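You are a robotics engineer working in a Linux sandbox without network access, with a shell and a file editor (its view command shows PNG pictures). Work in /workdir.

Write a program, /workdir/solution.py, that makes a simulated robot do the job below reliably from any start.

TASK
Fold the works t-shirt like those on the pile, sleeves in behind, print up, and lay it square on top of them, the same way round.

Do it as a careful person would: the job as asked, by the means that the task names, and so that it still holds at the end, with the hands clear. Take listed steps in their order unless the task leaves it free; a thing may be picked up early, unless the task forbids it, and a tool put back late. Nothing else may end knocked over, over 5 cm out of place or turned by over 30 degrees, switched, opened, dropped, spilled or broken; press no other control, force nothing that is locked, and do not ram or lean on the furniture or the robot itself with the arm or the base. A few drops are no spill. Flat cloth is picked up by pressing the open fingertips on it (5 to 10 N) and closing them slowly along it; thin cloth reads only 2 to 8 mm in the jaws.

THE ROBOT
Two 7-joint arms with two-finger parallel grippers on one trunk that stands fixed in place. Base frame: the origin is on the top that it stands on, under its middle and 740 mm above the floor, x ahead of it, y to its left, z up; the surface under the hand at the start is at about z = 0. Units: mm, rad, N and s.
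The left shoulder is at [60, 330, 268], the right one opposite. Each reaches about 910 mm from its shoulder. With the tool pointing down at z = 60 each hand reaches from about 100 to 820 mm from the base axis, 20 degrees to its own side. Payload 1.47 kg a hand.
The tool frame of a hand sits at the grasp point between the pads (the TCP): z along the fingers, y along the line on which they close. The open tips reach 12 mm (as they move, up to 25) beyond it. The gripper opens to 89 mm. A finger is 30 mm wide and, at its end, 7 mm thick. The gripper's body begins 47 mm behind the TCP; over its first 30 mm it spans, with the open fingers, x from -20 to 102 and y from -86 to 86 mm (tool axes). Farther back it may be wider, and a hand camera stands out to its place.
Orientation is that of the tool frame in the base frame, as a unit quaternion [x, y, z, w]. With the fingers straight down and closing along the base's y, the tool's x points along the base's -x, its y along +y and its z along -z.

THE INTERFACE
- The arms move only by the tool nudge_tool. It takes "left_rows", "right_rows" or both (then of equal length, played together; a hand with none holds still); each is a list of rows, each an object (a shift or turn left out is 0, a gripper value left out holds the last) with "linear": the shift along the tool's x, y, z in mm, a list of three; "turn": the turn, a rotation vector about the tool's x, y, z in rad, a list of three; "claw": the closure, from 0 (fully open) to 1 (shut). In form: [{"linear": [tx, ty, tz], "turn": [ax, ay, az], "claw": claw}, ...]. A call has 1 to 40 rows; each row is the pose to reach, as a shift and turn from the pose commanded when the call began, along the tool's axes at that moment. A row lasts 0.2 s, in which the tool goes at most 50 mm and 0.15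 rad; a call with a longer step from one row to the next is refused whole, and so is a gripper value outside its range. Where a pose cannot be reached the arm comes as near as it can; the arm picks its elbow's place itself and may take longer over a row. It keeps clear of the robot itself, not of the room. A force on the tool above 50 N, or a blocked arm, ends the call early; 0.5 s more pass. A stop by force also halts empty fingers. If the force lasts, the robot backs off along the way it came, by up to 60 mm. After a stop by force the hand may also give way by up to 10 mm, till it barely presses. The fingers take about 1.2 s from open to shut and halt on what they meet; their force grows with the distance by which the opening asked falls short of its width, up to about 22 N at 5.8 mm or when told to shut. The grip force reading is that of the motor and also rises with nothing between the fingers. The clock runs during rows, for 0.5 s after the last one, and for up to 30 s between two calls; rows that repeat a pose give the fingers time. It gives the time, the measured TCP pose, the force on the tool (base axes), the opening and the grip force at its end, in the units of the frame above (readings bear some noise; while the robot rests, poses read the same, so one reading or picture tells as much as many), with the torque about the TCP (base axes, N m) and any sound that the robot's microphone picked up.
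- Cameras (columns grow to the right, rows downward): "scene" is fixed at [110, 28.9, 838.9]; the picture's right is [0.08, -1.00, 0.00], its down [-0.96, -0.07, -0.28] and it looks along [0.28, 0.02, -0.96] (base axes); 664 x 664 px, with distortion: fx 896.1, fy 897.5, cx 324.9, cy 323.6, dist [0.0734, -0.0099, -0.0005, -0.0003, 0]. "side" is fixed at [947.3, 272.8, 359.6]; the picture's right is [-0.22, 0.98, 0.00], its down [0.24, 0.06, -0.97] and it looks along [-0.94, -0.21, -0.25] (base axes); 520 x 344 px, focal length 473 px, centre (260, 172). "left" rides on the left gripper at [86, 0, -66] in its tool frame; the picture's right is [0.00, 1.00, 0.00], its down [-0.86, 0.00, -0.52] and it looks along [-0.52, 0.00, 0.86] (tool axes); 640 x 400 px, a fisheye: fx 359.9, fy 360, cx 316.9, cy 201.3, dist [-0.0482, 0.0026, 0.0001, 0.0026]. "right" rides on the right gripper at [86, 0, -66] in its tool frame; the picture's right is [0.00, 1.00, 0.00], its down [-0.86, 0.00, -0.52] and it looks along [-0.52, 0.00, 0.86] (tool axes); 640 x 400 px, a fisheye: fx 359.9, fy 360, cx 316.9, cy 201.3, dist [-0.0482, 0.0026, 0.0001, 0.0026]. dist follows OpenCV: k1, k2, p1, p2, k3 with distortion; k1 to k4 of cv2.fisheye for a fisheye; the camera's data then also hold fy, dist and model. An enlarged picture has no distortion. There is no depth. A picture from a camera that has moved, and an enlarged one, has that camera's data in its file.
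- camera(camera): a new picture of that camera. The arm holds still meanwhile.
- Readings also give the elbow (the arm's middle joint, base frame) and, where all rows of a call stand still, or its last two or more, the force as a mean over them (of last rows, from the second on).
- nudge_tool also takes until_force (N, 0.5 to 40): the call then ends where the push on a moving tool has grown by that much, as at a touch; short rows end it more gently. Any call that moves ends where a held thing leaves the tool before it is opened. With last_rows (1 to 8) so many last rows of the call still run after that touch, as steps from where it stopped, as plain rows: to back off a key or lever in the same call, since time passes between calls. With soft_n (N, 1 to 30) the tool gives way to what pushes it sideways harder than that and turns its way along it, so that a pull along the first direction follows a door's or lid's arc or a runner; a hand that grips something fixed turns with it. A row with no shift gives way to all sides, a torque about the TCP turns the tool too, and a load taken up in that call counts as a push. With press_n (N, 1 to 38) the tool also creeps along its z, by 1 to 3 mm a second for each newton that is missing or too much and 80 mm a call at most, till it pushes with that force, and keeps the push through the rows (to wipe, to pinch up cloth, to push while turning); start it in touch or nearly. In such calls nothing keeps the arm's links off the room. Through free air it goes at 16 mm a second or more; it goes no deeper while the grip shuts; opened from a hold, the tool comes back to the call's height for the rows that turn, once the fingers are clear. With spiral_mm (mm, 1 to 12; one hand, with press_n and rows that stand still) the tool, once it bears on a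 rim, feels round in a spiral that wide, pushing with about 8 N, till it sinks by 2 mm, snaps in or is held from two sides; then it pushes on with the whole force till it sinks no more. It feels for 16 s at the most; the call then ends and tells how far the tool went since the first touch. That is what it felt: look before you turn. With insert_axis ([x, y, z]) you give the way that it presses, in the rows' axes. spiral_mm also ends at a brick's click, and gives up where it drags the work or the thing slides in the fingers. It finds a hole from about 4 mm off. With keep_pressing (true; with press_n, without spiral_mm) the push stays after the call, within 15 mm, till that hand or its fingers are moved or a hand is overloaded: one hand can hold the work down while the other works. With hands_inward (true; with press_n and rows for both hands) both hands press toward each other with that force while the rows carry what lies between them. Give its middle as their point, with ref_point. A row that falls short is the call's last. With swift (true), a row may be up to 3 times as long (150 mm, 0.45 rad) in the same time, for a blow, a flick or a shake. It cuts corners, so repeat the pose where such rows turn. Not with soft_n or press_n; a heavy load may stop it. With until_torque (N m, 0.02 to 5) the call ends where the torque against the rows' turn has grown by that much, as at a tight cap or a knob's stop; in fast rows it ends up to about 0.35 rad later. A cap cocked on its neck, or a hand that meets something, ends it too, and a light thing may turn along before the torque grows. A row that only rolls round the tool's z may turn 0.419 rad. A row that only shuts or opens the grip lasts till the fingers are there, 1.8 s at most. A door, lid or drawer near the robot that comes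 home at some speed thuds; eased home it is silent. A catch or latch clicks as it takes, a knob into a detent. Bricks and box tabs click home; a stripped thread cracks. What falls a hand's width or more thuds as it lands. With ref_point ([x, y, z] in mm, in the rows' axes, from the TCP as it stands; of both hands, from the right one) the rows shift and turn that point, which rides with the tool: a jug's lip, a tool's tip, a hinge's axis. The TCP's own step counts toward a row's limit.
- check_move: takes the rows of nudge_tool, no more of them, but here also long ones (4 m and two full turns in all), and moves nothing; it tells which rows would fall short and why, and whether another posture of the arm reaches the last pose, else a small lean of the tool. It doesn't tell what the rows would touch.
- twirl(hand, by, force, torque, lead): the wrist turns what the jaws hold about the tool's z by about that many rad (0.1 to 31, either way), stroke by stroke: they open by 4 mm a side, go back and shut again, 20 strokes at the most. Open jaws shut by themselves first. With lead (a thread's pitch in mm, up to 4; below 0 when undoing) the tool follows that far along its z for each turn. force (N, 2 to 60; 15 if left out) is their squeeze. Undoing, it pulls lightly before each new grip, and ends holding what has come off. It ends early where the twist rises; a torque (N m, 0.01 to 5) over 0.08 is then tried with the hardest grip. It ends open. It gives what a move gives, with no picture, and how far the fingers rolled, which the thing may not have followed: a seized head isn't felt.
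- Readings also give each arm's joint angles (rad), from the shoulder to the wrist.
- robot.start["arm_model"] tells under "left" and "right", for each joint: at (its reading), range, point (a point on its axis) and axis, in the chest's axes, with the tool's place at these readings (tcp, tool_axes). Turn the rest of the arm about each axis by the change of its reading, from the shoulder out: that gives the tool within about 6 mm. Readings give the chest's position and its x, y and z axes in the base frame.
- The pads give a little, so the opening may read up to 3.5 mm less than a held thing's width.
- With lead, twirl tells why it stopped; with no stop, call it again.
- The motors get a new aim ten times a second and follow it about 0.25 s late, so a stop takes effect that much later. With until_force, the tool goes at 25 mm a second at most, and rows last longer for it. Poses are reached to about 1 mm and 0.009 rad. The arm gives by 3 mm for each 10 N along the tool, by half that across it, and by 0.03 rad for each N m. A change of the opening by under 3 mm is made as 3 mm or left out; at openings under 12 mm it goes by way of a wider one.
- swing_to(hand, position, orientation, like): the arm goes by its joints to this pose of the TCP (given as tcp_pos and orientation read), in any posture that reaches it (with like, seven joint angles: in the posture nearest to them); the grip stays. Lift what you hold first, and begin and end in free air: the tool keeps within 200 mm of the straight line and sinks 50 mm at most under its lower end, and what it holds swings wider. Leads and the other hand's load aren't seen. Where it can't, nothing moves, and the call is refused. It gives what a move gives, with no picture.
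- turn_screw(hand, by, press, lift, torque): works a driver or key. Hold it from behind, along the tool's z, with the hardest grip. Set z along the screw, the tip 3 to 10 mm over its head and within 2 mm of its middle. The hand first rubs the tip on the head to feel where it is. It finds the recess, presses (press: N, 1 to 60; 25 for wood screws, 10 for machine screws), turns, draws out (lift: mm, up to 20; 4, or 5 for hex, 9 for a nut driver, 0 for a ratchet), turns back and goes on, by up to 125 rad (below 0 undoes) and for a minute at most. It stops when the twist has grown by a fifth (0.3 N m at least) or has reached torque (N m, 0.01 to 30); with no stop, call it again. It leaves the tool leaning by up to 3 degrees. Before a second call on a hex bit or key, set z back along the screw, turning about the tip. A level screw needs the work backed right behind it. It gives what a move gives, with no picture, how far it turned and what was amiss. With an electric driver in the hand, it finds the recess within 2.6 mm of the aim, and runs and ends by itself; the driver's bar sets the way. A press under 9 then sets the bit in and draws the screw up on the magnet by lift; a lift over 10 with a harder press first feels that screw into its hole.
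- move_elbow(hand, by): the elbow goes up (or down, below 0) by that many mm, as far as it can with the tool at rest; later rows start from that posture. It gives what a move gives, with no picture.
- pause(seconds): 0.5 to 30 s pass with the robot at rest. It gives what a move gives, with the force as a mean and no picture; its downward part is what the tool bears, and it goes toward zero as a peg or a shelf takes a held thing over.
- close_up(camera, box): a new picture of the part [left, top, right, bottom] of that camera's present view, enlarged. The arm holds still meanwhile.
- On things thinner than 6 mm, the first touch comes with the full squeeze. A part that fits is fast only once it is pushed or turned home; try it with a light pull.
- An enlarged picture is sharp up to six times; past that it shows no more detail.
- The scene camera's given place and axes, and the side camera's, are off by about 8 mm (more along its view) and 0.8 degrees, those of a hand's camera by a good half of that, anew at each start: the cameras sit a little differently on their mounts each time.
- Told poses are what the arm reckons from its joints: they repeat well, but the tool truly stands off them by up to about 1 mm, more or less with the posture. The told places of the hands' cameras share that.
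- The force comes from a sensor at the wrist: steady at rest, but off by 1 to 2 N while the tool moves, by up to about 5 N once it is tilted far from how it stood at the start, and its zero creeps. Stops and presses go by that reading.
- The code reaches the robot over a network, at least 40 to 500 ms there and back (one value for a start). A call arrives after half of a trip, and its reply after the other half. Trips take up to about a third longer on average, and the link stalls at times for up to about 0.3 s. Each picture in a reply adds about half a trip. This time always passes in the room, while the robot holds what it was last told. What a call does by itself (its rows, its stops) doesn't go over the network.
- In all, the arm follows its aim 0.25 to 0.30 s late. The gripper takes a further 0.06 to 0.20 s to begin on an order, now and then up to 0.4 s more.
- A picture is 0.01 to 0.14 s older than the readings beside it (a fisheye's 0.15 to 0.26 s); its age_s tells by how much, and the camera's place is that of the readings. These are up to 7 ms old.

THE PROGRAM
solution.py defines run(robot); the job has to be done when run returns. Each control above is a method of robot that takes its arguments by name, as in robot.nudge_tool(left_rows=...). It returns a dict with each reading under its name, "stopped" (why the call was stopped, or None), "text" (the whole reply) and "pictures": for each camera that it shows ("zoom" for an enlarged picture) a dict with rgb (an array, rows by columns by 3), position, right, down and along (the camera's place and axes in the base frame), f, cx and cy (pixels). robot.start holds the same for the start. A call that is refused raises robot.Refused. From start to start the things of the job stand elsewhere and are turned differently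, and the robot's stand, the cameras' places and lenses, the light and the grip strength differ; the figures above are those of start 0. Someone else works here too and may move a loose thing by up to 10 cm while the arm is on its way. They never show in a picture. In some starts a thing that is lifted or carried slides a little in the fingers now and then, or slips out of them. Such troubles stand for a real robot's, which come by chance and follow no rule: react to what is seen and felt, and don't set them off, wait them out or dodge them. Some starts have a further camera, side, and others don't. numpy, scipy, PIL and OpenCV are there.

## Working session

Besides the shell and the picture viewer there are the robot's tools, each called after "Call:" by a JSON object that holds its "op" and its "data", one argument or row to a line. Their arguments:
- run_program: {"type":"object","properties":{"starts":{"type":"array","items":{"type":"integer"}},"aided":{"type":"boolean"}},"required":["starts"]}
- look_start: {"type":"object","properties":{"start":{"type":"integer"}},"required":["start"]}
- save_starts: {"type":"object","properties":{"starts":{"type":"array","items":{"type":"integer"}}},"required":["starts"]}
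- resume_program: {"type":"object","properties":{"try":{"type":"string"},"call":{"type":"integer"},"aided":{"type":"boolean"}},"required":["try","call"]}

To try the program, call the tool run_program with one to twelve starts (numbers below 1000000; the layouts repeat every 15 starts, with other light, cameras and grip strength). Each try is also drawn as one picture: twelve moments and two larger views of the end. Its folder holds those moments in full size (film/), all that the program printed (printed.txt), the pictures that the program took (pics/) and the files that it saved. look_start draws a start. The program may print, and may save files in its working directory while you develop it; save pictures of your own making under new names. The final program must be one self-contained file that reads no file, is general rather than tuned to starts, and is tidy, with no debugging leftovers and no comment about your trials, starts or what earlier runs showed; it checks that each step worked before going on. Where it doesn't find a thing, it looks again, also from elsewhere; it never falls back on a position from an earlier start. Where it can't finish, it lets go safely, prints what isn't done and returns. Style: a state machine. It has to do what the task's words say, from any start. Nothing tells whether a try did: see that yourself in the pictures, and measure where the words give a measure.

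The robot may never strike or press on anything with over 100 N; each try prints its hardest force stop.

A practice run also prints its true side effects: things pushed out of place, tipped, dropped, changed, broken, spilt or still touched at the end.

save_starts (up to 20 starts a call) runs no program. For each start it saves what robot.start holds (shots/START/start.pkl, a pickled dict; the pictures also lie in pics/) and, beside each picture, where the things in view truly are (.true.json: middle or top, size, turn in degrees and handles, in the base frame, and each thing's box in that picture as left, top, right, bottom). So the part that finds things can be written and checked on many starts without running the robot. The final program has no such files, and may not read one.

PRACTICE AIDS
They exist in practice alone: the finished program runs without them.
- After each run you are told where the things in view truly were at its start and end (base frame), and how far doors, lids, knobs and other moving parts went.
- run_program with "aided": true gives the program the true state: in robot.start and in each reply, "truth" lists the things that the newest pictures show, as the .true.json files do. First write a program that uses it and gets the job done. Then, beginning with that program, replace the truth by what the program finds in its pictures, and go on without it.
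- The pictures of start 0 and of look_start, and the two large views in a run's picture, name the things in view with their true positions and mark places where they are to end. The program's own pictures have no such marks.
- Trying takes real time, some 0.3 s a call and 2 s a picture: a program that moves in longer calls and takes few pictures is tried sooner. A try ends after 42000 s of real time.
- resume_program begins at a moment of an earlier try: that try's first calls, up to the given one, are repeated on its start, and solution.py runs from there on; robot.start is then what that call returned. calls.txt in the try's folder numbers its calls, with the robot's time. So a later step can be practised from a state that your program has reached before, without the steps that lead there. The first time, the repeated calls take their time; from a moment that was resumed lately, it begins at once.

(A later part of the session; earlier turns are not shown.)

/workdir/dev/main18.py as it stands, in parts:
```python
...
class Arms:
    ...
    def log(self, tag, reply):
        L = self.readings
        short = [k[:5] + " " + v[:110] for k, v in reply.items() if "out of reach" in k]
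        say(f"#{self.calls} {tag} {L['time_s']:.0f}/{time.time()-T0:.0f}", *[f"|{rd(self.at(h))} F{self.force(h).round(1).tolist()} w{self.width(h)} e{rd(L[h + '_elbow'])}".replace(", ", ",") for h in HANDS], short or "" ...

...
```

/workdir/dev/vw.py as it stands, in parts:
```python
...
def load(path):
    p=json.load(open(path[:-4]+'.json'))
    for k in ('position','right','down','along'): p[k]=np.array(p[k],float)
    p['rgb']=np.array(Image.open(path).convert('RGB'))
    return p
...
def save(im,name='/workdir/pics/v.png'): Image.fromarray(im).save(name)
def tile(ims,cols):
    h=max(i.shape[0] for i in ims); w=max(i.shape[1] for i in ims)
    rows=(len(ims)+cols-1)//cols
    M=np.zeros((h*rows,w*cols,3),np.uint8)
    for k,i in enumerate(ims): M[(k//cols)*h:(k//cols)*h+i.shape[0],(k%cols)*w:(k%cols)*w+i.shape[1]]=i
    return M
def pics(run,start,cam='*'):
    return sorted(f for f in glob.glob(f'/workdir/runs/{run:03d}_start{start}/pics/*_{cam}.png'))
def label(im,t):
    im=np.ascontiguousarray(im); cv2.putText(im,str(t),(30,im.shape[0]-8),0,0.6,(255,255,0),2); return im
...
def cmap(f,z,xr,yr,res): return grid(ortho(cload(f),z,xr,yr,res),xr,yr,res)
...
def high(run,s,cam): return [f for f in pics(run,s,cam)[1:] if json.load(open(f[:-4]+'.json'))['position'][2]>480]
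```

```bash
cd /workdir; sed -n 420,670p dev/main.py; cat dev/vw.py; cat dev/build.py
```

```text
        while self.tension() < tension - 0.4 and gone < most:
            step = np.clip((tension - self.tension()) / 0.14, 6, 18)
            out = step / 2 * unit((self.position("left") - self.position("right"))[:2])
            self.go({"left": shifted(self.at("left"), out), "right": shifted(self.at("right"), -out)})
            gone += step
            say("   tension", round(gone), round(self.tension(), 1), round(norm(self.position("left") - self.position("right"))))  #DEV
        return gone
#DEV<

    def log(self, tag, reply):
        L = self.readings
        short = [k[:5] + " " + v[:110] for k, v in reply.items() if "out of reach" in k]
        say(f"#{self.calls} {tag} {L['time_s']:.0f}/{time.time()-T0:.0f}", *[f"|{rd(self.at(h))} F{self.force(h).round(1).tolist()} w{self.width(h)} e{rd(L[h + '_elbow'])}".replace(", ", ",") for h in HANDS], short or "", (reply.get("stopped") or "")[:120], reply.get("sound") or "")

    def snap(self, *cams):
        for c in cams:
            if c in self.robot.start["pictures"]:
                self.call("camera", camera=c)
        self.truth()

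    def truth(self):
        for t in self.readings.get("truth", []):
            if "own_corners" in t:
                say("   truth", *[str(rd(t[k])).replace(", ", ",") for k in ("own_corners", "neck", "top_z", "corners")])
            elif "yaw" in t:
                say("   tpile", rd(t["centre"]), t["yaw"])
#DEV>


# ---------------------------------------------------------------- the job

def from_behind(y, x=380):
    """A viewing pose with the camera on the robot's side of the fingers."""
    return pose((x, y), 450, 0, (-22, 0))


def from_ahead(hand, xy, turn=0, lean=14):
    """A viewing pose with the camera on the far side of the fingers."""
    return pose(xy, 430, turn + (180 if hand == "left" else -180), lean * way(turn))


class Job:
    """Each state is a method that does one step, checks it and returns the next state."""

    def __init__(self, robot):
        self.arms = Arms(robot)
        self.errors = {hand: np.zeros(6) for hand in HANDS}

    def view(self, hand, z):
        return View(corrected(self.arms.picture(hand), self.errors[hand]), z)

    def survey(self):
        arms, shots = self.arms, []

        def shoot(hand, q):
            arms.swing(hand, q)
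            shots.append((hand, arms.picture(hand)))
            return shots[-1][1]

        first = [shoot("left", from_behind(480)), shoot("right", from_behind(-50))]
        found = sorted(outlines(*[View(picture, 15) for picture in first]), key=area)
        if len(found) < 2:
            raise Setback("the shirt and the pile are not both in sight")
        shirt, pile = found[-1], Box.around(found[-2], 0)
        shoot("right", from_ahead("right", (380, -220)))
        y = furthest(shirt, 50)[1]
        of_shirt = [shoot("left", from_behind(y)), shoot("left", from_ahead("left", (380, y)))]
        of_pile = shoot("left", from_ahead("left", pile.centre, pile.turn, 22))
        self.errors = mount_errors(shots)
        self.pile = Box.around(outline_near(pile.centre, View(corrected(of_pile, self.errors["left"]), 34)), 0)
        self.shirt = outline_near(middle(shirt), *[View(corrected(p, self.errors["left"]), 6) for p in of_shirt])
        say("pile", self.pile, "errors", {h: rd(e) for h, e in self.errors.items()})  #DEV
        return self.take_shoulders

    def take_shoulders(self):
        arms = self.arms
        cuff = furthest(self.shirt, 120)
        edge = {"left": edge_point(self.shirt, cuff, 170 - TUNE["out"], 180), "right": edge_point(self.shirt, cuff, 463 + TUNE["out"], 190)}
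        top = bearing(edge["left"] - edge["right"]) - 90
        say("grips", rd(cuff), rd(top), rd(edge["left"]), rd(edge["right"]))  #DEV
        grips = {hand: pinching(hand, edge[hand] + TUNE["deep"] * way(top), TUNE["dry"], top + CAMERA_AHEAD[hand]) for hand in HANDS}
        arms.hover(grips, TUNE["open1"])
        arms.snap("left", "right")  #DEV
        arms.pinch(grips, TUNE["open1"])
        return self.fold_across

    def fold_across(self):
        arms = self.arms
        span = 2 * (170 + TUNE["out"]) - TUNE["open1"] - 10
        grip = 45 + 0.43 * TUNE["out"] + TUNE["deep"]
        hang = 682 - grip

        def spread(x, z, lean=0, y=FOLDING_Y):
            return {hand: holding(hand, (x, y + side * span / 2), z + TUNE["dry"], CAMERA_AHEAD[hand], (lean, 0)) for hand, side in zip(HANDS, (1, -1))}

        start = {hand: arms.at(hand) for hand in HANDS}
        y = (start["left"][1] + start["right"][1]) / 2
        lean, fold, h = TUNE["lean1"], COLLAR_X + 365, TUNE["h1"]
        arms.go({hand: shifted(q, (30, 0), 70) for hand, q in start.items()}, spread(300, 300, lean, 0.8 * y + 0.2 * FOLDING_Y),
                spread(290, 540, lean, 0.5 * (y + FOLDING_Y)), spread(270, hang + 25, lean, 0.25 * y + 0.75 * FOLDING_Y), spread(250, hang + 25, lean))
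        if not TUNE["dry"]:
            span += arms.tighten(TUNE["T"], 50)
        arms.snap("side", "scene")  #DEV
        arms.go(spread(270, hang - 30, lean), spread(fold + 45, h, lean), spread(fold - 20, h - 10, lean), spread(fold - 115, h - 105, lean / 2),
                spread(fold - 215, h - 205), spread(COLLAR_X + grip - TUNE["pull"], 14), speed=190)
        arms.snap("side")  #DEV
        arms.release(HANDS, 45)
        arms.go({"left": pose((380, 150), 260, 180), "right": pose((400, FOLDING_Y - 150), 260, -180)}, opening=WIDE_OPEN)
        return self.measure_half

    def measure_half(self):
        arms = self.arms
        arms.swing("right", from_ahead("right", (COLLAR_X + 180, FOLDING_Y), 0, 22))
        view = self.view("right", 10)
        arms.snap("side")  #DEV
#DEV<
        if TUNE["dry"]:
            self.letters, self.length, self.clear_y = Box((COLLAR_X + 141, FOLDING_Y), 0, (50, 180)), 365, FOLDING_Y + 280
            return self.fetch_pile
#DEV>
        outline = outline_near((COLLAR_X + 180, FOLDING_Y), view)
        self.letters = lettering(view, outline, 0)
        if self.letters is None:
            raise Setback("the print does not show")
        v, u = self.letters.local(outline).T
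        self.length = v[abs(u - 130) < 25].max() + PRINT_V
        self.clear_y = outline[:, 1].max()
        say("half", self.letters, "length", round(self.length), "collar", round(v[abs(u) < 100].min()), "sides", rd([u.min(), u.max()]))  #DEV
        return self.fetch_pile

    def look_at_pile(self):
        self.arms.swing("left", from_ahead("left", self.pile.centre, self.pile.turn, 22))
        view = self.view("left", 34)
        view.cloth[np.any(abs(self.pile.local(GRID)) > self.pile.size / 2 + 35, axis=-1)] = 0
        self.pile = Box.around(outline_near(self.pile.centre, view), 0)
        self.arms.truth()  #DEV
        say("pile", self.pile)  #DEV

    def push_pile(self, goal):
        """Slides the pile sideways with both open fingertips against its lowest shirt."""
        arms, pile = self.arms, self.pile
        shift = goal - pile.centre
        side = np.sign(pile.axes[1] @ shift)
        normal = side * pile.axes[1]
        lean = 20 if side > 0 else 0
        touch = pile.centre - shift * pile.size[1] / 2 / (shift @ normal) - (14 + 0.2 * lean) * normal
        q = pose(touch, 21, pile.turn + 180 - 90 * side, lean * normal)
        arms.swing("left", shifted(q, -40 * normal, 150))
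        arms.go({"left": shifted(q, -40 * normal, 60)}, {"left": shifted(q, -25 * normal)}, opening=WIDE_OPEN)
        arms.go({"left": q}, {"left": shifted(q, shift)}, speed=110)
        arms.snap("left", "side")  #DEV
        arms.go({"left": shifted(q, shift - 30 * normal, 10)}, {"left": shifted(q, shift - 40 * normal, 150)})
        self.pile = Box(goal, pile.turn, pile.size)

    def fetch_pile(self):
        self.home = self.pile
        self.top = PILE_TOP
        goal = np.array([395.0, max(130, self.clear_y + 160 + 150 * abs(np.sin(np.radians(self.pile.turn))))])
        slant = np.clip(nearest_turn(bearing(goal - self.pile.centre) - self.pile.turn + 90, 0), -24, 24)
        heading = way(self.pile.turn - 90 + slant)
        goal = self.pile.centre + heading * (goal[1] - self.pile.centre[1]) / heading[1]
        say("goal", rd(goal), round(slant))  #DEV
        if TUNE["dry"] or TUNE.get("table"):
            self.pile, self.top = Box(goal if TUNE["dry"] else (395, 20), self.pile.turn * bool(TUNE["dry"]), self.pile.size), 60 * bool(TUNE["dry"])
        else:
            self.push_pile(goal)
            self.look_at_pile()
        return self.take_side

    def take_side(self):
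        arms, letters = self.arms, self.letters
        self.v = {"left": max(2 * self.length - 662, 55) + TUNE["hem"], "right": self.length - 26}
        self.grips = {hand: letters.point(self.v[hand] - PRINT_V, 141) for hand in HANDS}
        say("side grips", self.v, {h: rd(g) for h, g in self.grips.items()})  #DEV
        grips = {hand: pinching(hand, self.grips[hand], 3 + TUNE["dry"], letters.turn + TUNE["yaw"][hand], TUNE["tilt"] if hand == "left" else 0) for hand in HANDS}
        arms.hover(grips, TUNE["open2"])
        arms.snap("left", "right")  #DEV
        arms.pinch(grips, TUNE["open2"], TUNE["press"])
        return self.lay_on_pile

    def lay_on_pile(self):
        arms, pile = self.arms, self.pile
        wider = {"left": -TUNE["wider"] / 2, "right": TUNE["wider"] / 2}

        def pair(frame, u, z, left=0, right=0):
            return {hand: holding(hand, frame.point(self.v[hand] + wider[hand] - self.length / 2, u), z, frame.turn + TUNE["yaw"][hand],
                                  lean * frame.axes[1] + (TUNE["tilt"] * frame.axes[0] if hand == "left" else 0)) for hand, lean in zip(HANDS, (left, right))}

        def over_pile(u, h, left=-25, right=0):
            return pair(pile, u, self.top + h, left, right)

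        half = Box(self.letters.point(self.length / 2 - PRINT_V, 0), self.letters.turn, (0, 0))
        ridge = TUNE["open2"] / 2 - 3
        F, h, first = -141, TUNE["h"], TUNE["first"]
        arms.go(pair(half, 141, 70 + TUNE["dry"]), pair(half, 150, 230, -20), pair(half, 200, 420, -20), pair(half, 290, self.top + 510, -20),
                over_pile(first, 505), speed=200)
        arms.snap("side", "scene")  #DEV
        arms.go(over_pile(first - 15, 455), over_pile((first + F) / 2 + 30, 340), over_pile(F + 50, h + 8), over_pile(F - 60, h + 3), speed=170)
        arms.snap("side", "scene")  #DEV
        end = -TUNE["lean3"]
        arms.go(over_pile(F, h - 3), over_pile(F + 92, h - 76), over_pile(F + 184, h - 164, end, end / 2), over_pile(F + 282 - ridge, 24, end, end), speed=160)
        arms.snap("side", "left")  #DEV
        arms.release(HANDS, 45)
        arms.go({"left": shifted(arms.at("left"), (40, 40), 70), "right": shifted(arms.at("right"), (0, -60), 90)}, opening=WIDE_OPEN)
        arms.swing("right", pose((420, -480), 300, -180))
        return None if TUNE["dry"] else self.return_pile

    def look_at_packet(self):
        self.arms.swing("left", from_ahead("left", self.pile.centre, self.pile.turn, 22))
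        view = self.view("left", self.top + 18)
        outline = outline_near(self.pile.centre, view)
        letters = lettering(view, outline, 0)
        self.arms.snap("side")  #DEV
        say("packet", Box.around(outline, 0), "print", letters, letters and rd(self.pile.local(letters.centre)))  #DEV

    def return_pile(self):
        self.look_at_packet()
        if not TUNE.get("table") and norm(self.home.centre - self.pile.centre) > 10:
            self.push_pile(self.home.centre)
            self.look_at_packet()
        return None


def run(robot):
    job = Job(robot)
#DEV<
    t = [t for t in robot.start["truth"] if "own_corners" in t][0]
    TUNE.update(dry=DRY, out=30, deep=14, open1=50, T=1.5, lean1=-30, h1=310, pull=0, hem=22, tilt=0, eo=1.0, yaw=dict(left=180, right=-180), open2=60, press=8,
                wider=6, first=90, h=256, lean3=15)
    TUNE.update(VARIANTS[LAYOUTS.index((int(t["centre"][0]), int(t["centre"][1])))])
    say(TUNE)
#DEV>
    state = job.survey
    try:
        while state:
            say("==", state.__name__)  #DEV
            state = state()
    except Setback as setback:
        print(f"Not done: {setback}")
        say("SETBACK", setback)  #DEV
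        job.arms.snap("side", "scene")  #DEV
#DEV<
LAYOUTS = [(329,128),(327,36),(319,43),(308,-146),(333,86),(345,77),(343,70),(320,-158),(348,75),(325,-90),(342,-59),(326,44),(309,-99),(317,69),(332,46)]
DRY = 0
VARIANTS = {0: {}, 1: dict(out=0), 2: dict(out=60, table=1), 3: dict(out=60, h1=295), 5: dict(out=0, table=1, open2=75, press=10), 6: dict(table=1, open1=40, lean1=0, tilt=0),
  7: dict(table=1, out=30, open2=45, h1=295), 9: dict(out=15, T=2.5, hem=12), 10: dict(out=45, T=2.5, deep=20, open2=75), 12: dict(out=0, h1=325, wider=12),
  13: dict(table=1, out=30, lean1=-45, hem=35), 14: dict(out=15, lean3=0, wider=0)}
#DEV>
import sys, json, glob, os
from lib import *
from PIL import Image
def load(path):
    p=json.load(open(path[:-4]+'.json'))
    for k in ('position','right','down','along'): p[k]=np.array(p[k],float)
    p['rgb']=np.array(Image.open(path).convert('RGB'))
    return p
def grid(im,xr,yr,res,step=100):
    im=im.copy()
    for x in range(int(np.ceil(xr[0]/step))*step,int(xr[1])+1,step):
        r=int((xr[1]-x)/res); 
        cv2.putText(im,str(x),(2,r+4),0,0.4,(255,0,0),1)
        for y in range(int(np.ceil(yr[0]/step))*step,int(yr[1])+1,step):
            c=int((yr[1]-y)/res); cv2.drawMarker(im,(c,r),(255,0,0),cv2.MARKER_CROSS,5,1)
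    for y in range(int(np.ceil(yr[0]/step))*step,int(yr[1])+1,step):
        c=int((yr[1]-y)/res); cv2.putText(im,str(y),(c-14,12),0,0.4,(255,0,0),1)
    return im
def omap(path,z=3,xr=(-50,750),yr=(-700,950),res=1.5):
    return grid(ortho(load(path),z,xr,yr,res),xr,yr,res)
def save(im,name='/workdir/pics/v.png'): Image.fromarray(im).save(name)
def tile(ims,cols):
    h=max(i.shape[0] for i in ims); w=max(i.shape[1] for i in ims)
    rows=(len(ims)+cols-1)//cols
    M=np.zeros((h*rows,w*cols,3),np.uint8)
    for k,i in enumerate(ims): M[(k//cols)*h:(k//cols)*h+i.shape[0],(k%cols)*w:(k%cols)*w+i.shape[1]]=i
    return M
def pics(run,start,cam='*'):
    return sorted(f for f in glob.glob(f'/workdir/runs/{run:03d}_start{start}/pics/*_{cam}.png'))
def label(im,t):
    im=np.ascontiguousarray(im); cv2.putText(im,str(t),(30,im.shape[0]-8),0,0.6,(255,255,0),2); return im
def fit(im,h):
    return cv2.resize(im,(int(im.shape[1]*h/im.shape[0]),h),interpolation=cv2.INTER_AREA)
def both(fl,fr,z=3,xr=(50,720),yr=(-620,480),res=2.0):
    a,c=ortho(load(fl),z,xr,yr,res),ortho(load(fr),z,xr,yr,res)
    ys=np.arange(yr[1],yr[0],-res)[None,:]
    mid=(load(fl)['position'][1]+load(fr)['position'][1])/2
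    da,dc=a.max(2)<45,c.max(2)<45
    use=np.where(da&~dc,False,np.where(dc&~da,True,ys>mid))
    return grid(np.where(use[...,None],a,c),xr,yr,res)
def start_truth(s):
    for f in glob.glob(f'/workdir/shots/{s%15}/pics/*.true.json'):
        for t in json.load(open(f))['things']:
            if 'own_corners' in t: return t
def mark(im,p,xr,yr,res,c=(255,255,0),r=3):
    cv2.circle(im,(int(round((yr[1]-p[1])/res)),int(round((xr[1]-p[0])/res))),r,c,1)
import ast,re
def errs(run,s):
    for l in open(f'/workdir/runs/{run:03d}_start{s}/log.txt'):
        if 'errors' in l: return {k:np.array(v,float) for k,v in ast.literal_eval(l.split('errors')[1].strip()).items()}
def cload(f):
    import cal
    m=re.search(r'(\d+)_start(\d+)',f); p=load(f)
    return cal.corrected(p,errs(int(m[1]),int(m[2]))['left' if 'left' in os.path.basename(f) else 'right'])
def cmap(f,z,xr,yr,res): return grid(ortho(cload(f),z,xr,yr,res),xr,yr,res)
def cboth(fl,fr,z,xr,yr,res):
    pl,pr=cload(fl),cload(fr); a,c=ortho(pl,z,xr,yr,res),ortho(pr,z,xr,yr,res)
    ys=np.arange(yr[1],yr[0],-res)[None,:]; mid=(pl['position'][1]+pr['position'][1])/2
    da,dc=a.max(2)<45,c.max(2)<45
    return grid(np.where(np.where(da&~dc,False,np.where(dc&~da,True,ys>mid))[...,None],a,c),xr,yr,res)
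def high(run,s,cam): return [f for f in pics(run,s,cam)[1:] if json.load(open(f[:-4]+'.json'))['position'][2]>480]
import re,sys
s=open('/workdir/dev/main.py').read()
if len(sys.argv)>1:
    s=re.sub(r'#DEV<\n.*?#DEV>\n','',s,flags=re.S)
    s=''.join(l for l in s.splitlines(True) if '#DEV' not in l)
    s=re.sub(r'\n{4,}','\n\n\n',s).rstrip()+'\n'
open('/workdir/solution.py','w').write(s)
```

```bash
cd /workdir; ls runs | grep 018; ls runs/018_start1; ls runs/018_start1/pics; cut -c1-220 runs/018_start1/log.txt | head -120
```

```text
018_start0
018_start1
018_start10
018_start12
018_start13
018_start14
018_start2
018_start3
018_start5
018_start6
018_start7
018_start9
calls.txt
film
film.png
log.txt
pics
printed.txt
solution.py
000_left.json
000_left.png
000_right.json
000_right.png
000_scene.json
000_scene.png
000_side.json
000_side.png
002_left.json
002_left.png
004_right.json
004_right.png
007_right.json
007_right.png
009_left.json
009_left.png
012_left.json
012_left.png
014_left.json
014_left.png
022_left.json
022_left.png
023_right.json
023_right.png
037_side.json
037_side.png
038_scene.json
038_scene.png
041_side.json
041_side.png
046_right.json
046_right.png
047_side.json
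047_side.png
053_left.json
053_left.png
054_side.json
054_side.png
058_left.json
058_left.png
064_left.json
064_left.png
065_right.json
065_right.png
071_side.json
071_side.png
072_scene.json
072_scene.png
074_side.json
074_side.png
075_scene.json
075_scene.png
077_side.json
077_side.png
078_left.json
078_left.png
085_left.json
085_left.png
086_side.json
086_side.png
091_left.json
091_left.png
092_side.json
092_side.png
096_left.json
096_left.png
097_side.json
097_side.png
{'dry': 0, 'out': 0, 'deep': 14, 'open1': 50, 'T': 1.5, 'lean1': -30, 'h1': 310, 'pull': 0, 'hem': 22, 'tilt': 0, 'eo': 1.0, 'yaw': {'left': 180, 'right': -180}, 'open2': 60, 'press': 8, 'wider': 6, 'first': 90, 'h': 256
== survey
#1 swing 2/5 |[379,481,450,0,-22,0] F[0.2,0.3,0.0] w88.8 e[101,472,527] |[462,-30,317,0,0,0] F[-0.3,0.0,0.0] w88.8 e[122,-289,556]   
#3 swing 4/12 |[380,480,450,0,-22,0] F[0.1,-0.1,0.2] w88.8 e[101,471,527] |[380,-50,450,0,-22,0] F[-0.4,0.2,0.1] w88.8 e[158,-276,544]   
#5 swing 8/23 |[380,480,450,0,-22,0] F[0.2,0.0,0.1] w88.8 e[101,471,527] |[380,-220,430,-180,14,0] F[-0.1,0.3,-0.5] w88.8 e[-54,-378,539]   
#7 swing 10/31 |[380,250,450,0,-22,0] F[-0.1,0.3,0.0] w88.8 e[89,336,564] |[380,-220,430,-180,14,0] F[-0.2,0.3,-0.3] w88.8 e[-54,-378,539]   
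#9 swing 15/45 |[380,250,430,-180,12,0] F[-0.3,0.0,0.2] w88.8 e[-58,368,539] |[380,-220,430,-180,14,0] F[0.0,0.4,-0.8] w88.8 e[-53,-378,539]   
#11 swing 18/55 |[348,609,430,165,21,-6] F[0.0,0.0,-0.2] w88.8 e[12,299,560] |[380,-220,430,-180,14,0] F[0.0,0.3,-0.9] w88.8 e[-53,-378,539]   
pile Box([355, 610] -14.3 [351, 282]) errors {'left': [6, 3, -7, -1, 1, 6], 'right': [-3, 2, -4, -4, -1, 3]}
== take_shoulders
grips [183, 352] 3 [142, 188] [160, -111]
#13 swing 21/69 |[280,188,210,184,-22,-1] F[-0.3,0.5,-0.2] w88.8 e[-30,286,548] |[380,-220,430,-180,14,0] F[0.0,0.3,-0.7] w88.8 e[-54,-378,539]   
#14 swing 23/73 |[280,189,210,184,-22,-1] F[-0.2,0.2,-0.1] w88.8 e[-30,286,548] |[279,-110,210,-177,-21,-2] F[-0.1,0.8,0.3] w88.8 e[29,-329,564]   
#15 nudge 24/78 |[160,189,127,183,-24,1] F[-0.2,0.2,-0.2] w50.0 e[-119,309,505] |[179,-110,128,-177,-21,-1] F[-0.5,0.5,0.6] w50.0 e[-16,-352,555]   
#16 move_ 26/81 |[161,189,127,183,-24,1] F[-0.5,-0.2,0.0] w50.0 e[-67,394,529] |[179,-110,129,-177,-21,-1] F[-0.6,0.5,0.7] w50.0 e[-16,-352,555] ['left  row 1']  
#17 nudge 27/85 |[161,188,74,183,-22,-1] F[0.1,0.4,0.2] w50.0 e[-40,380,544] |[179,-109,72,-177,-22,-1] F[-0.7,0.8,0.7] w50.0 e[26,-326,564]   
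   truth [[621,-176,10],[561,250,2],[176,345,7],[201,-183,40]] [179,47,2] 56 [[180,-206,15],[621,-176,10],[561,250,2],[176,345,7]]
#20 nudge 28/119 |[161,189,35,184,-22,-1] F[0.2,-0.1,0.6] w50.0 e[6,354,560] |[178,-110,35,-177,-22,-1] F[-0.6,0.9,1.2] w50.0 e[62,-305,565]   
#21 nudge 34/583 |[161,187,32,183,-22,-1] F[-0.3,0.7,7.9] w6.4 e[10,352,561] |[178,-110,31,-177,-21,-1] F[-0.9,1.6,6.6] w5.2 e[64,-304,565]   
== fold_across
#22 nudge 40/917 |[254,-144,661,180,-12,-44] F[0.4,-0.2,-0.2] w6.0 e[99,283,559] |[252,-430,670,-179,3,-18] F[-0.7,0.3,-0.8] w4.8 e[39,-336,565]   
#23 nudge 41/981 |[255,-139,662,180,-12,-44] F[0.0,0.1,-0.2] w6.0 e[96,286,560] |[253,-435,669,-180,3,-18] F[-0.4,0.6,-0.8] w4.8 e[40,-336,565]   
   tension 9 0.3 296
#24 nudge 42/1037 |[255,-135,661,180,-12,-44] F[0.1,-0.4,-0.3] w6.0 e[94,289,561] |[252,-439,669,-180,3,-18] F[-0.4,0.3,-0.6] w4.8 e[39,-337,565]   
   tension 18 0.4 304
#25 nudge 42/1087 |[255,-131,661,180,-12,-44] F[0.0,-0.2,-0.7] w6.0 e[90,292,562] |[253,-443,669,-180,3,-18] F[-0.3,0.4,-1.2] w4.8 e[38,-338,565]   
   tension 26 0.3 312
#26 nudge 43/1140 |[256,-127,662,180,-12,-44] F[0.3,-0.8,-0.1] w6.0 e[88,294,562] |[252,-448,670,-180,3,-18] F[-0.6,0.8,-1.5] w4.8 e[39,-338,565]   
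   tension 35 0.8 321
#27 nudge 44/1184 |[256,-124,662,180,-12,-44] F[0.2,-0.4,-0.7] w6.0 e[86,296,563] |[252,-451,669,-180,3,-18] F[-0.2,0.5,-0.9] w4.8 e[38,-339,565]   
   tension 41 0.5 327
#28 nudge 45/1225 |[255,-120,661,180,-12,-44] F[0.0,-0.3,-0.5] w6.0 e[84,298,563] |[253,-454,669,-180,3,-18] F[-0.6,0.9,-0.9] w4.8 e[39,-339,565]   
   tension 48 0.6 334
#29 nudge 46/1269 |[256,-117,661,180,-12,-44] F[-0.1,-0.5,-0.4] w6.0 e[82,300,563] |[252,-458,670,-180,3,-18] F[-0.4,0.8,-0.7] w4.8 e[39,-340,565]   
   tension 54 0.7 341
   truth [[300,-544,107],[262,-115,61],[260,-142,500],[249,-469,515]] [248,-308,578] 676 [[264,-524,486],[311,-538,107],[273,-114,583],[235,-102,468]]
#32 nudge 53/1646 |[284,-134,40,180,0,0] F[0.1,-0.8,1.3] w4.8 e[142,181,512] |[285,-468,38,-180,0,0] F[-0.4,1.1,0.3] w4.8 e[21,-347,563]   
   truth [[327,-484,-70],[283,-103,2],[413,-108,5],[407,-465,15]] [321,-302,7] 46 [[273,-470,12],[573,-538,-6],[567,-80,3],[283,-103,2]]
#34 nudge 55/1811 |[284,-133,109,180,0,0] F[-0.4,0.3,0.1] w44.8 e[126,212,533] |[286,-468,109,-180,0,0] F[0.5,0.1,-0.1] w44.8 e[-62,-325,540]   
#35 nudge 58/1833 |[380,149,261,180,0,0] F[-0.2,0.1,-0.2] w88.8 e[24,378,560] |[400,-450,259,-180,0,0] F[-0.1,0.2,-0.1] w88.4 e[-9,-341,557]   
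== measure_half
#36 swing 60/1840 |[380,149,260,180,0,0] F[0.0,0.0,-0.4] w88.8 e[24,378,560] |[405,-301,429,-180,14,-1] F[0.1,0.4,-0.5] w88.4 e[-59,-345,541]   
   truth [[327,-484,-70],[284,-102,2],[413,-108,5],[408,-465,15]] [320,-301,7] 47 [[278,-483,9],[573,-538,-6],[567,-80,3],[284,-102,2]]
half Box([375, -310] -5.2 [53, 177]) length 336 collar -103 sides [-222, 253]
== fetch_pile
goal [395, 134] 19
#39 swing 64/1855 |[356,811,171,255,0,0] F[0.0,0.0,0.0] w88.8 e[118,475,521] |[405,-301,429,-180,14,-1] F[0.3,0.4,-0.3] w88.4 e[-59,-345,541]   
#40 nudge 66/1862 |[354,798,21,256,0,0] F[-0.4,0.0,-0.3] w88.8 e[136,520,484] |[405,-301,429,-180,14,-1] F[0.1,0.4,-0.3] w88.4 e[-59,-345,541]   
#41 nudge 72/1896 |[386,296,22,256,0,0] F[0.3,1.8,0.0] w88.8 e[116,327,560] |[405,-301,429,-180,14,-1] F[0.2,0.3,-0.2] w88.4 e[-59,-345,541]   
   truth [[327,-484,-70],[284,-102,2],[413,-108,5],[408,-465,15]] [320,-301,7] 47 [[278,-483,9],[573,-538,-6],[567,-80,3],[284,-102,2]]
   tpile [360, 140, 9] 76.0
   tpile [374, 135, 29] 78.0
#44 nudge 74/1908 |[395,336,172,256,0,0] F[0.2,0.5,-0.1] w88.8 e[2,250,549] |[405,-301,429,-180,14,-1] F[-0.2,0.4,-0.3] w88.4 e[-59,-345,541]   
#45 swing 77/1917 |[395,135,429,165,21,-6] F[0.2,0.6,0.0] w88.8 e[-32,394,544] |[405,-301,429,-180,14,-1] F[-0.1,0.2,-0.2] w88.4 e[-59,-345,541]   
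   truth [[327,-484,-70],[284,-102,2],[413,-108,5],[408,-465,15]] [320,-301,7] 47 [[278,-483,9],[573,-538,-6],[567,-80,3],[284,-102,2]]
   tpile [374, 135, 29] 78.0
   tpile [360, 140, 9] 76.0
pile Box([380, 137] -11.1 [350, 279])
== take_side
side grips {'left': 77, 'right': np.float64(309.7423926907112)} {'left': [324, -164], 'right': [556, -185]}
#47 swing 79/1927 |[324,0,211,175,0,0] F[0.1,0.6,0.1] w88.8 e[67,320,565] |[406,-301,429,-180,14,-1] F[-0.3,0.4,0.0] w88.4 e[-59,-345,541]   
#48 swing 82/1936 |[325,1,210,175,0,0] F[-0.1,0.1,-0.1] w88.8 e[67,319,565] |[556,-185,210,-185,0,0] F[0.1,0.2,-0.2] w88.4 e[175,-353,542]   
#49 nudge 84/1943 |[324,-164,127,175,0,0] F[-0.1,-0.2,0.4] w60.0 e[148,190,516] |[556,-185,128,-185,0,0] F[-0.1,0.3,-0.5] w59.6 e[206,-364,525]   
#50 nudge 85/1948 |[323,-165,72,174,0,0] F[0.5,0.1,0.0] w60.0 e[159,174,502] |[556,-185,72,-186,0,0] F[0.0,0.3,-0.4] w59.6 e[234,-373,506]   
   truth [[327,-484,-70],[284,-102,2],[413,-108,5],[408,-465,15]] [320,-301,7] 47 [[278,-483,9],[573,-538,-6],[567,-80,3],[284,-102,2]]
   tpile [374, 135, 29] 78.0
   tpile [360, 140, 9] 76.0
#53 nudge 87/1991 |[325,-165,34,175,0,0] F[0.0,-0.1,1.2] w60.0 e[169,160,486] |[556,-184,34,-185,0,0] F[-0.1,0.9,0.1] w59.6 e[253,-372,491]   
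#54 nudge 90/2239 |[326,-167,31,175,0,0] F[0.4,-1.3,7.7] w6.8 e[170,158,485] |[559,-184,30,-185,0,0] F[-1.1,-0.2,8.3] w6.8 e[256,-371,489]   
== lay_on_pile
#55 nudge 96/2633 |[308,252,563,169,-5,-24] F[0.7,-0.1,-0.1] w6.4 e[-6,393,551] |[528,182,556,-191,32,35] F[-0.9,0.5,-0.8] w6.4 e[197,-260,523]   
   truth [[364,288,140],[274,261,483],[390,235,495],[347,203,87]] [286,249,426] 570 [[573,152,199],[552,246,484],[260,277,555],[259,228,488]]
#58 nudge 100/3020 |[252,-33,322,169,-5,-24] F[0.7,0.3,-0.8] w6.4 e[-22,374,551] |[484,-86,321,-191,0,0] F[-1.0,0.4,-0.8] w6.4 e[116,-308,559]   
   truth [[324,169,55],[218,-19,244],[330,-51,250],[336,193,40]] [226,-17,193] 328 [[507,-98,268],[547,78,49],[299,181,43],[201,-52,249]]
   tpile [374, 135, 29] 78.0
   tpile [360, 140, 9] 76.0
#61 nudge 105/3423 |[311,272,85,169,-3,-15] F[0.5,-0.5,1.0] w6.4 e[-21,373,551] |[538,219,86,-191,11,1] F[-1.0,0.1,0.1] w6.4 e[273,-147,365]   
   truth [[324,169,47],[264,227,41],[377,210,57],[335,191,40]] [245,163,41] 92 [[543,-9,61],[569,214,52],[267,301,75],[189,42,63]]
   tpile [374, 135, 29] 78.0
   tpile [360, 140, 9] 76.0
#64 nudge 108/3538 |[314,285,154,169,-3,-15] F[0.0,0.0,-0.1] w44.4 e[-74,376,530] |[529,218,154,-191,11,1] F[0.0,0.5,-0.3] w45.2 e[265,-152,390]   
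#65 nudge 110/3545 |[354,325,223,169,-2,-15] F[-0.3,0.2,0.2] w88.8 e[-55,375,539] |[529,158,244,-191,11,1] F[0.0,0.1,-0.5] w88.4 e[254,-206,457]   
#66 swing 114/3556 |[354,325,223,169,-2,-15] F[-0.2,0.1,0.3] w88.8 e[-55,375,539] |[421,-479,300,-180,0,0] F[0.0,0.0,-0.3] w88.8 e[26,-319,563]   
== return_pile
#67 swing 116/3563 |[380,138,430,169,22,-4] F[-0.1,0.1,-0.1] w88.8 e[-42,398,539] |[421,-479,300,-180,0,0] F[0.0,0.1,-0.5] w88.8 e[26,-319,563]   
   truth [[324,169,47],[265,228,41],[377,209,58],[335,191,40]] [245,162,41] 86 [[542,-10,60],[565,230,65],[263,308,60],[189,42,63]]
   tpile [374, 135, 29] 78.0
   tpile [360, 140, 9] 76.0
   tpile [330, -830, 45] 90.0
packet Box([386, 146] -9.7 [373, 291]) print Box([346, 135] -10.8 [55, 174]) [-33, -8]
#70 swing 119/3572 |[377,-64,170,79,4,19] F[0.4,0.3,-0.1] w88.8 e[162,213,522] |[420,-479,300,-180,0,0] F[-0.2,-0.1,-0.3] w88.8 e[25,-319,563]   
#71 nudge 120/3576 |[380,-49,22,79,4,20] F[0.0,0.1,0.0] w88.8 e[199,181,485] |[420,-479,300,-180,0,0] F[-0.4,0.0,-0.3] w88.8 e[25,-319,563]   
#72 nudge 126/3739 |[364,444,30,78,5,19] F[-0.1,-13.5,25.2] w91.6 e[96,347,563] |[420,-479,300,-180,0,0] F[-0.1,0.2,-0.1] w88.8 e[26,-319,563]   
   truth [[321,640,47],[264,701,41],[376,679,58],[333,662,40]] [242,635,41] 86 [[535,455,61],[565,696,64],[264,781,59],[184,516,63]]
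   tpile [357, 573, 9] 75.0
   tpile [372, 603, 29] 77.0
#75 nudge 127/3767 |[350,421,75,79,3,20] F[-0.3,0.2,-0.6] w88.8 e[22,348,563] |[421,-479,300,-180,0,0] F[-0.2,0.4,-0.5] w88.8 e[26,-319,564]  stopped in row 3 (left hand): the held thing left the tool; the commanded pose
#76 nudge 128/3770 |[351,410,172,79,4,20] F[0.0,0.3,-0.3] w88.8 e[-64,365,537] |[421,-479,300,-180,0,0] F[-0.3,0.2,-0.6] w88.8 e[26,-319,563]   
#77 swing 131/3775 |[355,610,430,169,21,-5] F[0.5,0.3,-0.4] w88.8 e[11,300,560] |[421,-479,300,-180,0,0] F[-0.3,0.3,-0.7] w88.8 e[26,-319,563]   
   truth [[321,641,47],[264,701,41],[376,679,58],[333,663,40]] [242,635,41] 86 [[535,456,61],[564,696,64],[264,781,59],[184,516,63]]
   tpile [371, 603, 29] 77.0
   tpile [357, 573, 9] 75.0
packet Box([385, 595] -16.0 [375, 308]) print Box([343, 606] -12.2 [56, 174]) [-12, -7]
```

```bash
cd /workdir/dev; cat py; cat > /tmp/a.py <<'E'
from vw import *
S=[0,1,2,3,5,6,7,9,10,12,13,14]
ims=[label(cmap(high(18,s,'right')[-1],10,(170,650),(-600,0),1.5),s) for s in S]
save(tile(ims,4))
E
./py /tmp/a.py
```

```text
#!/bin/bash
cd /workdir/dev; PYTHONPATH=/workdir/dev:$PYTHONPATH python3 "$@"
```

View /workdir/pics/v.png

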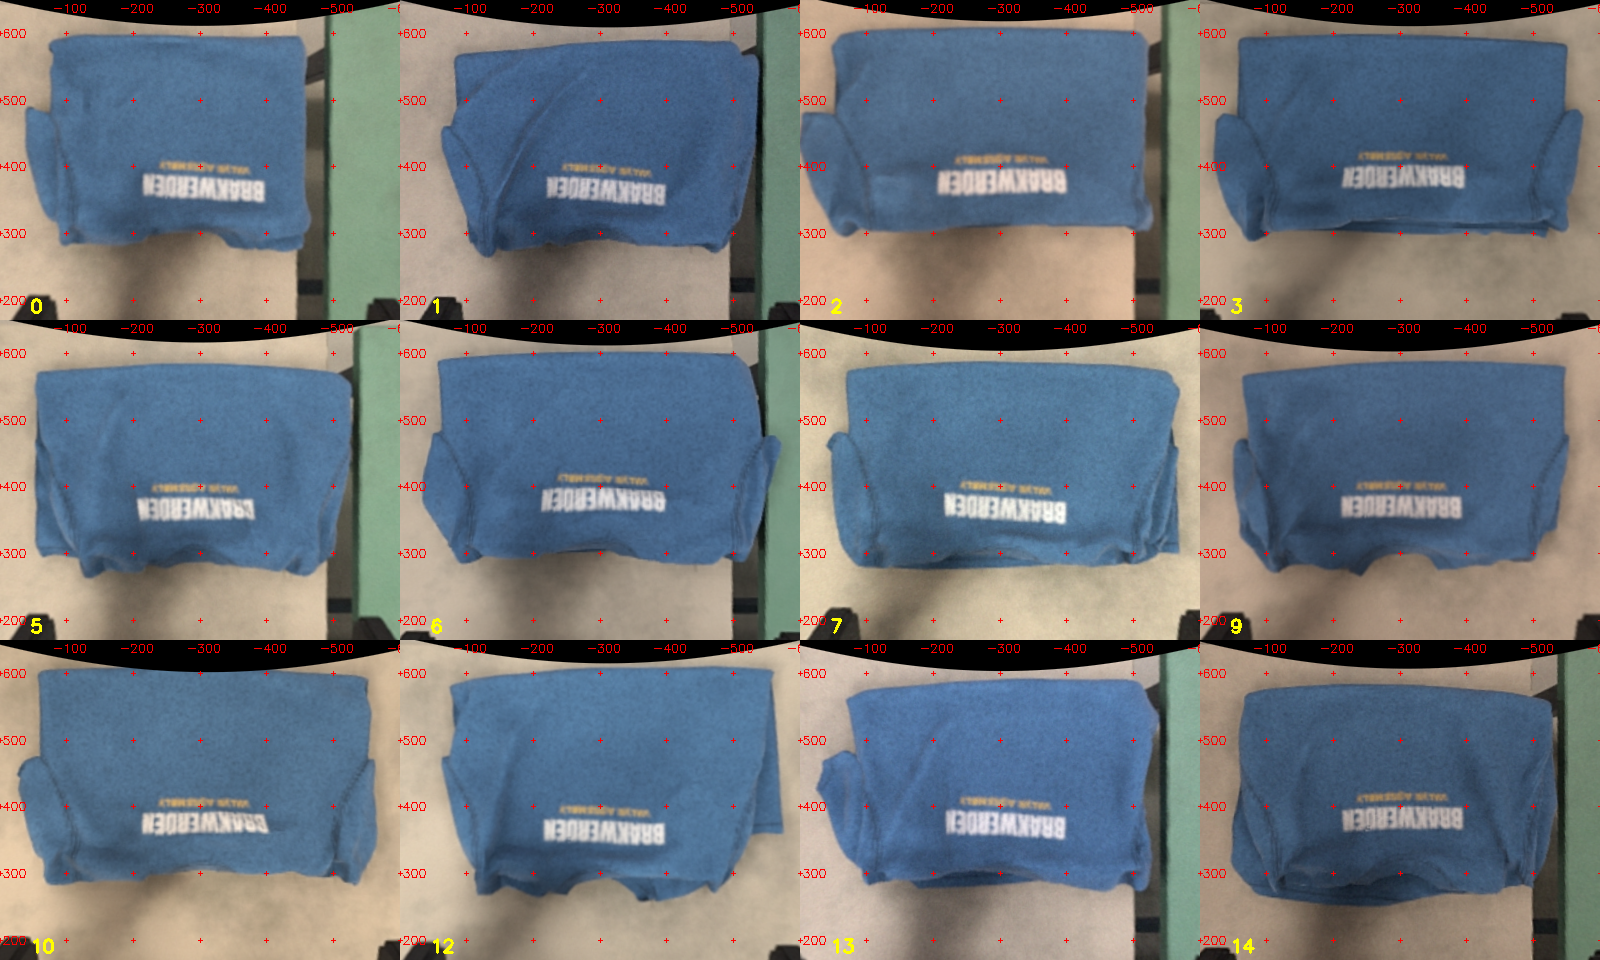

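View /workdir/runs/018_start1/film.png

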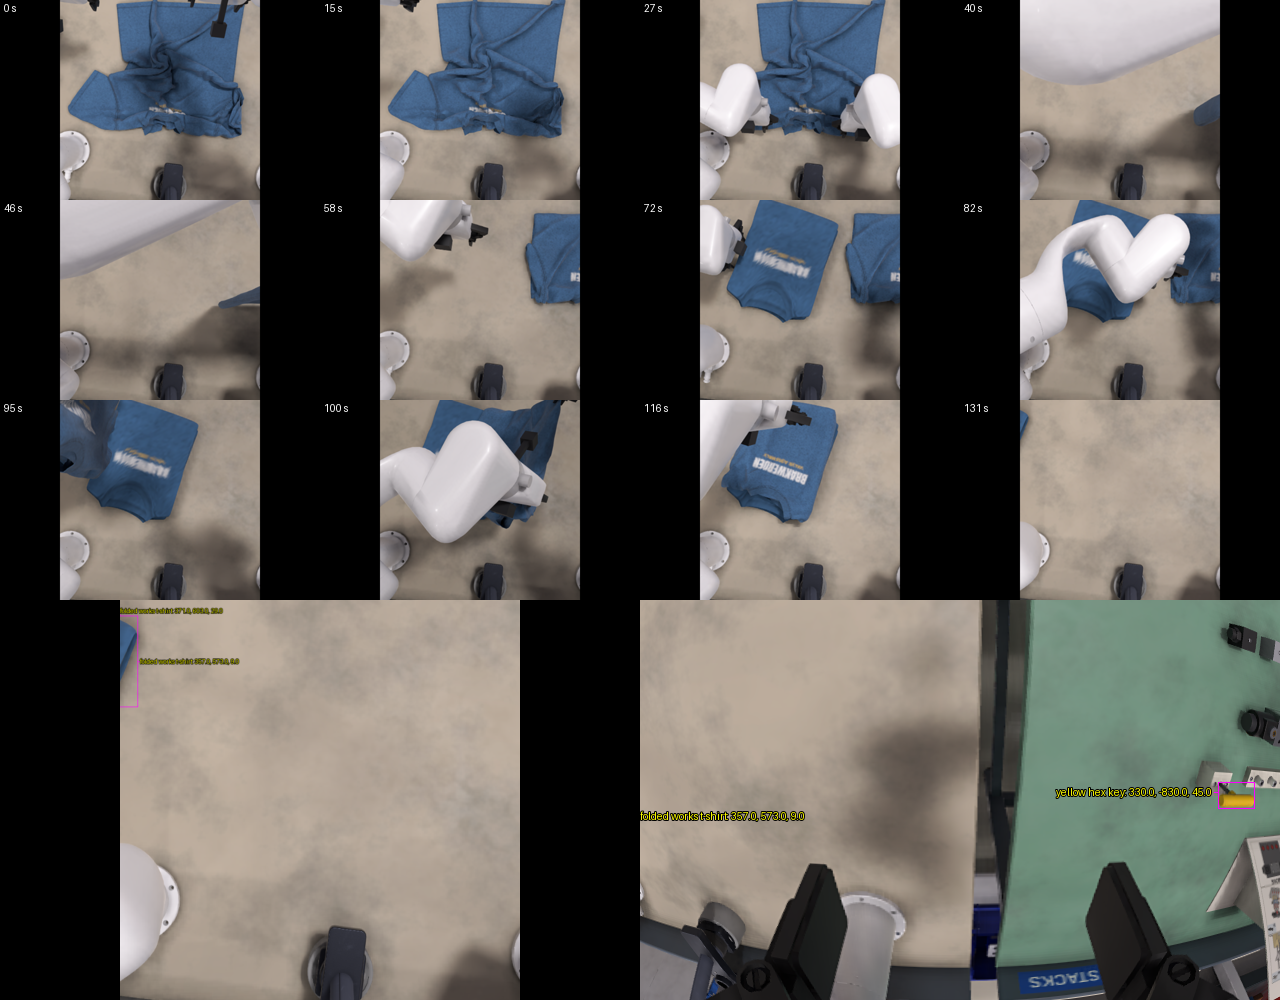

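```bash
cd /workdir/dev; cat > /tmp/a.py <<'E'
from vw import *
S=[0,1,3,9,10,12,14]
ims=[]
for s in S:
    f=high(18,s,'left')[-2]; y=load(f)['position'][1]
    y=round(y/10)*10
    ims.append(label(cmap(f,55,(160,620),(y-200,y+200),1.0),s))
s=1
f=high(18,s,'left')[-3]; y=load(f)['position'][1]
ims.append(label(cmap(f,38,(160,620),(y-200,y+200),1.0),'pile'))
save(tile(ims,4))
E
./py /tmp/a.py
```

```text
(no output)
```

View /workdir/pics/v.png

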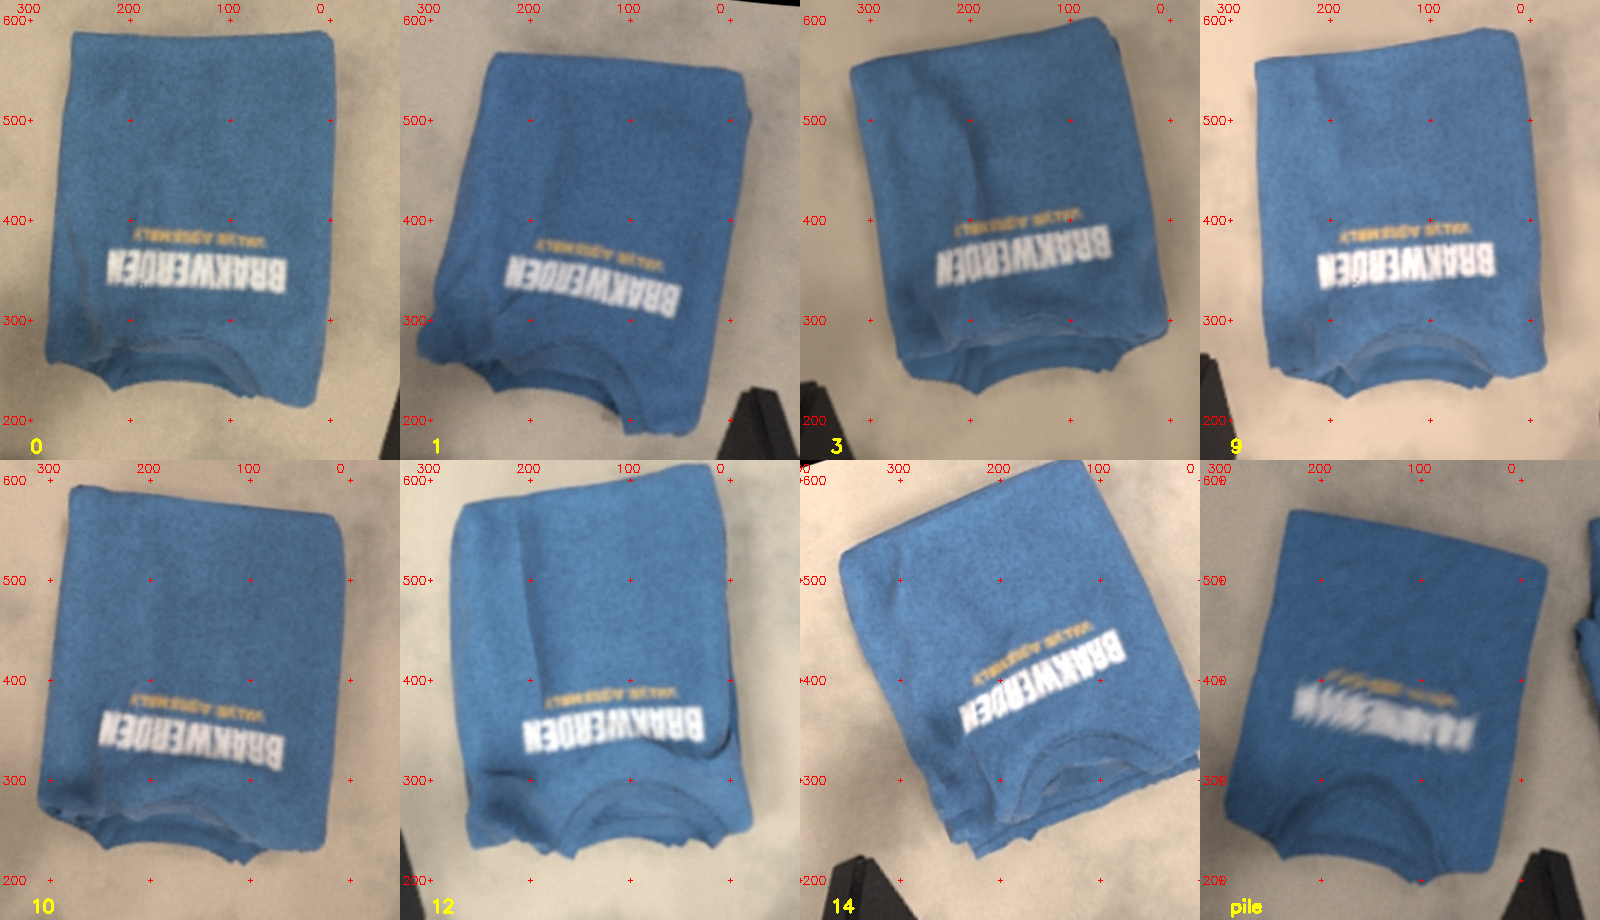

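```bash
cd /workdir/dev; cat > /tmp/a.py <<'E'
from vw import *
S=[0,1,2,3,5,6,7,9,10,12,13,14]
ims=[]
for s in S:
    L=open(f'/workdir/runs/018_start{s}/log.txt').read().split('\n')
    i=[k for k,l in enumerate(L) if l.startswith('half')][0]
    tz=[l for l in L if 'truth' in l][-1].split()[3]
    print(s,L[i-1][9:75],L[i],tz)
    f=pics(18,s,'side')
    if f and s in (0,1,3,9,10,12,14):
        im=load(f[-3])['rgb']; ims.append(label(cv2.resize(im[150:344,60:460],None,fx=2,fy=2,interpolation=cv2.INTER_CUBIC),s))
save(tile(ims,2))
E
./py /tmp/a.py
```

```text
0 [[325,-442,-108],[331,-85,13],[396,-108,11],[334,-475,-187]] [335, half Box([379, -305] -3.0 [53, 181]) length 354 collar -97 sides [-161, 271] 100
1 [[327,-484,-70],[284,-102,2],[413,-108,5],[408,-465,15]] [320,-301 half Box([375, -310] -5.2 [53, 177]) length 336 collar -103 sides [-222, 253] 86
2 [[315,-500,-36],[320,-77,2],[389,-40,2],[361,-543,-117]] [384,-304 half Box([378, -303] 1.2 [36, 192]) length 371 collar -68 sides [-221, 302] 57
3 [349, 399, 9] 95.0 half Box([391, -304] 0.0 [44, 183]) length 347 collar -91 sides [-267, 284] 99
5 [[295,-502,-22],[301,-62,3],[420,-127,5],[392,-487,5]] [327,-305,6 half Box([368, -294] 0.8 [32, 174]) length 355 collar -92 sides [-238, 240] 59
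6 [[311,-494,-46],[311,-73,2],[403,-111,20],[382,-485,5]] [351,-304, half Box([392, -305] 0.0 [54, 185]) length 350 collar -105 sides [-266, 271] 60
7 [390, 432, 9] 104.0 half Box([378, -307] -4.3 [53, 183]) length 341 collar -106 sides [-263, 271] 68
9 [324, 471, 9] 89.0 half Box([376, -301] -0.7 [43, 179]) length 344 collar -107 sides [-249, 251] 83
10 [344, 488, 9] 76.0 half Box([381, -307] 0.6 [42, 188]) length 371 collar -89 sides [-256, 277] 90
12 [337, 454, 9] 88.0 half Box([363, -305] -3.0 [32, 180]) length 374 collar -102 sides [-266, 248] 84
13 [[314,-478,-52],[304,-127,7],[373,-101,1],[348,-518,-87]] [349,-30 half Box([385, -309] -3.3 [55, 178]) length 336 collar -110 sides [-225, 286] 52
14 [[326,-497,2],[307,-50,2],[410,-104,22],[378,-501,7]] [328,-307,6] half Box([394, -304] 0.5 [55, 179]) length 331 collar -140 sides [-231, 256] 88
```

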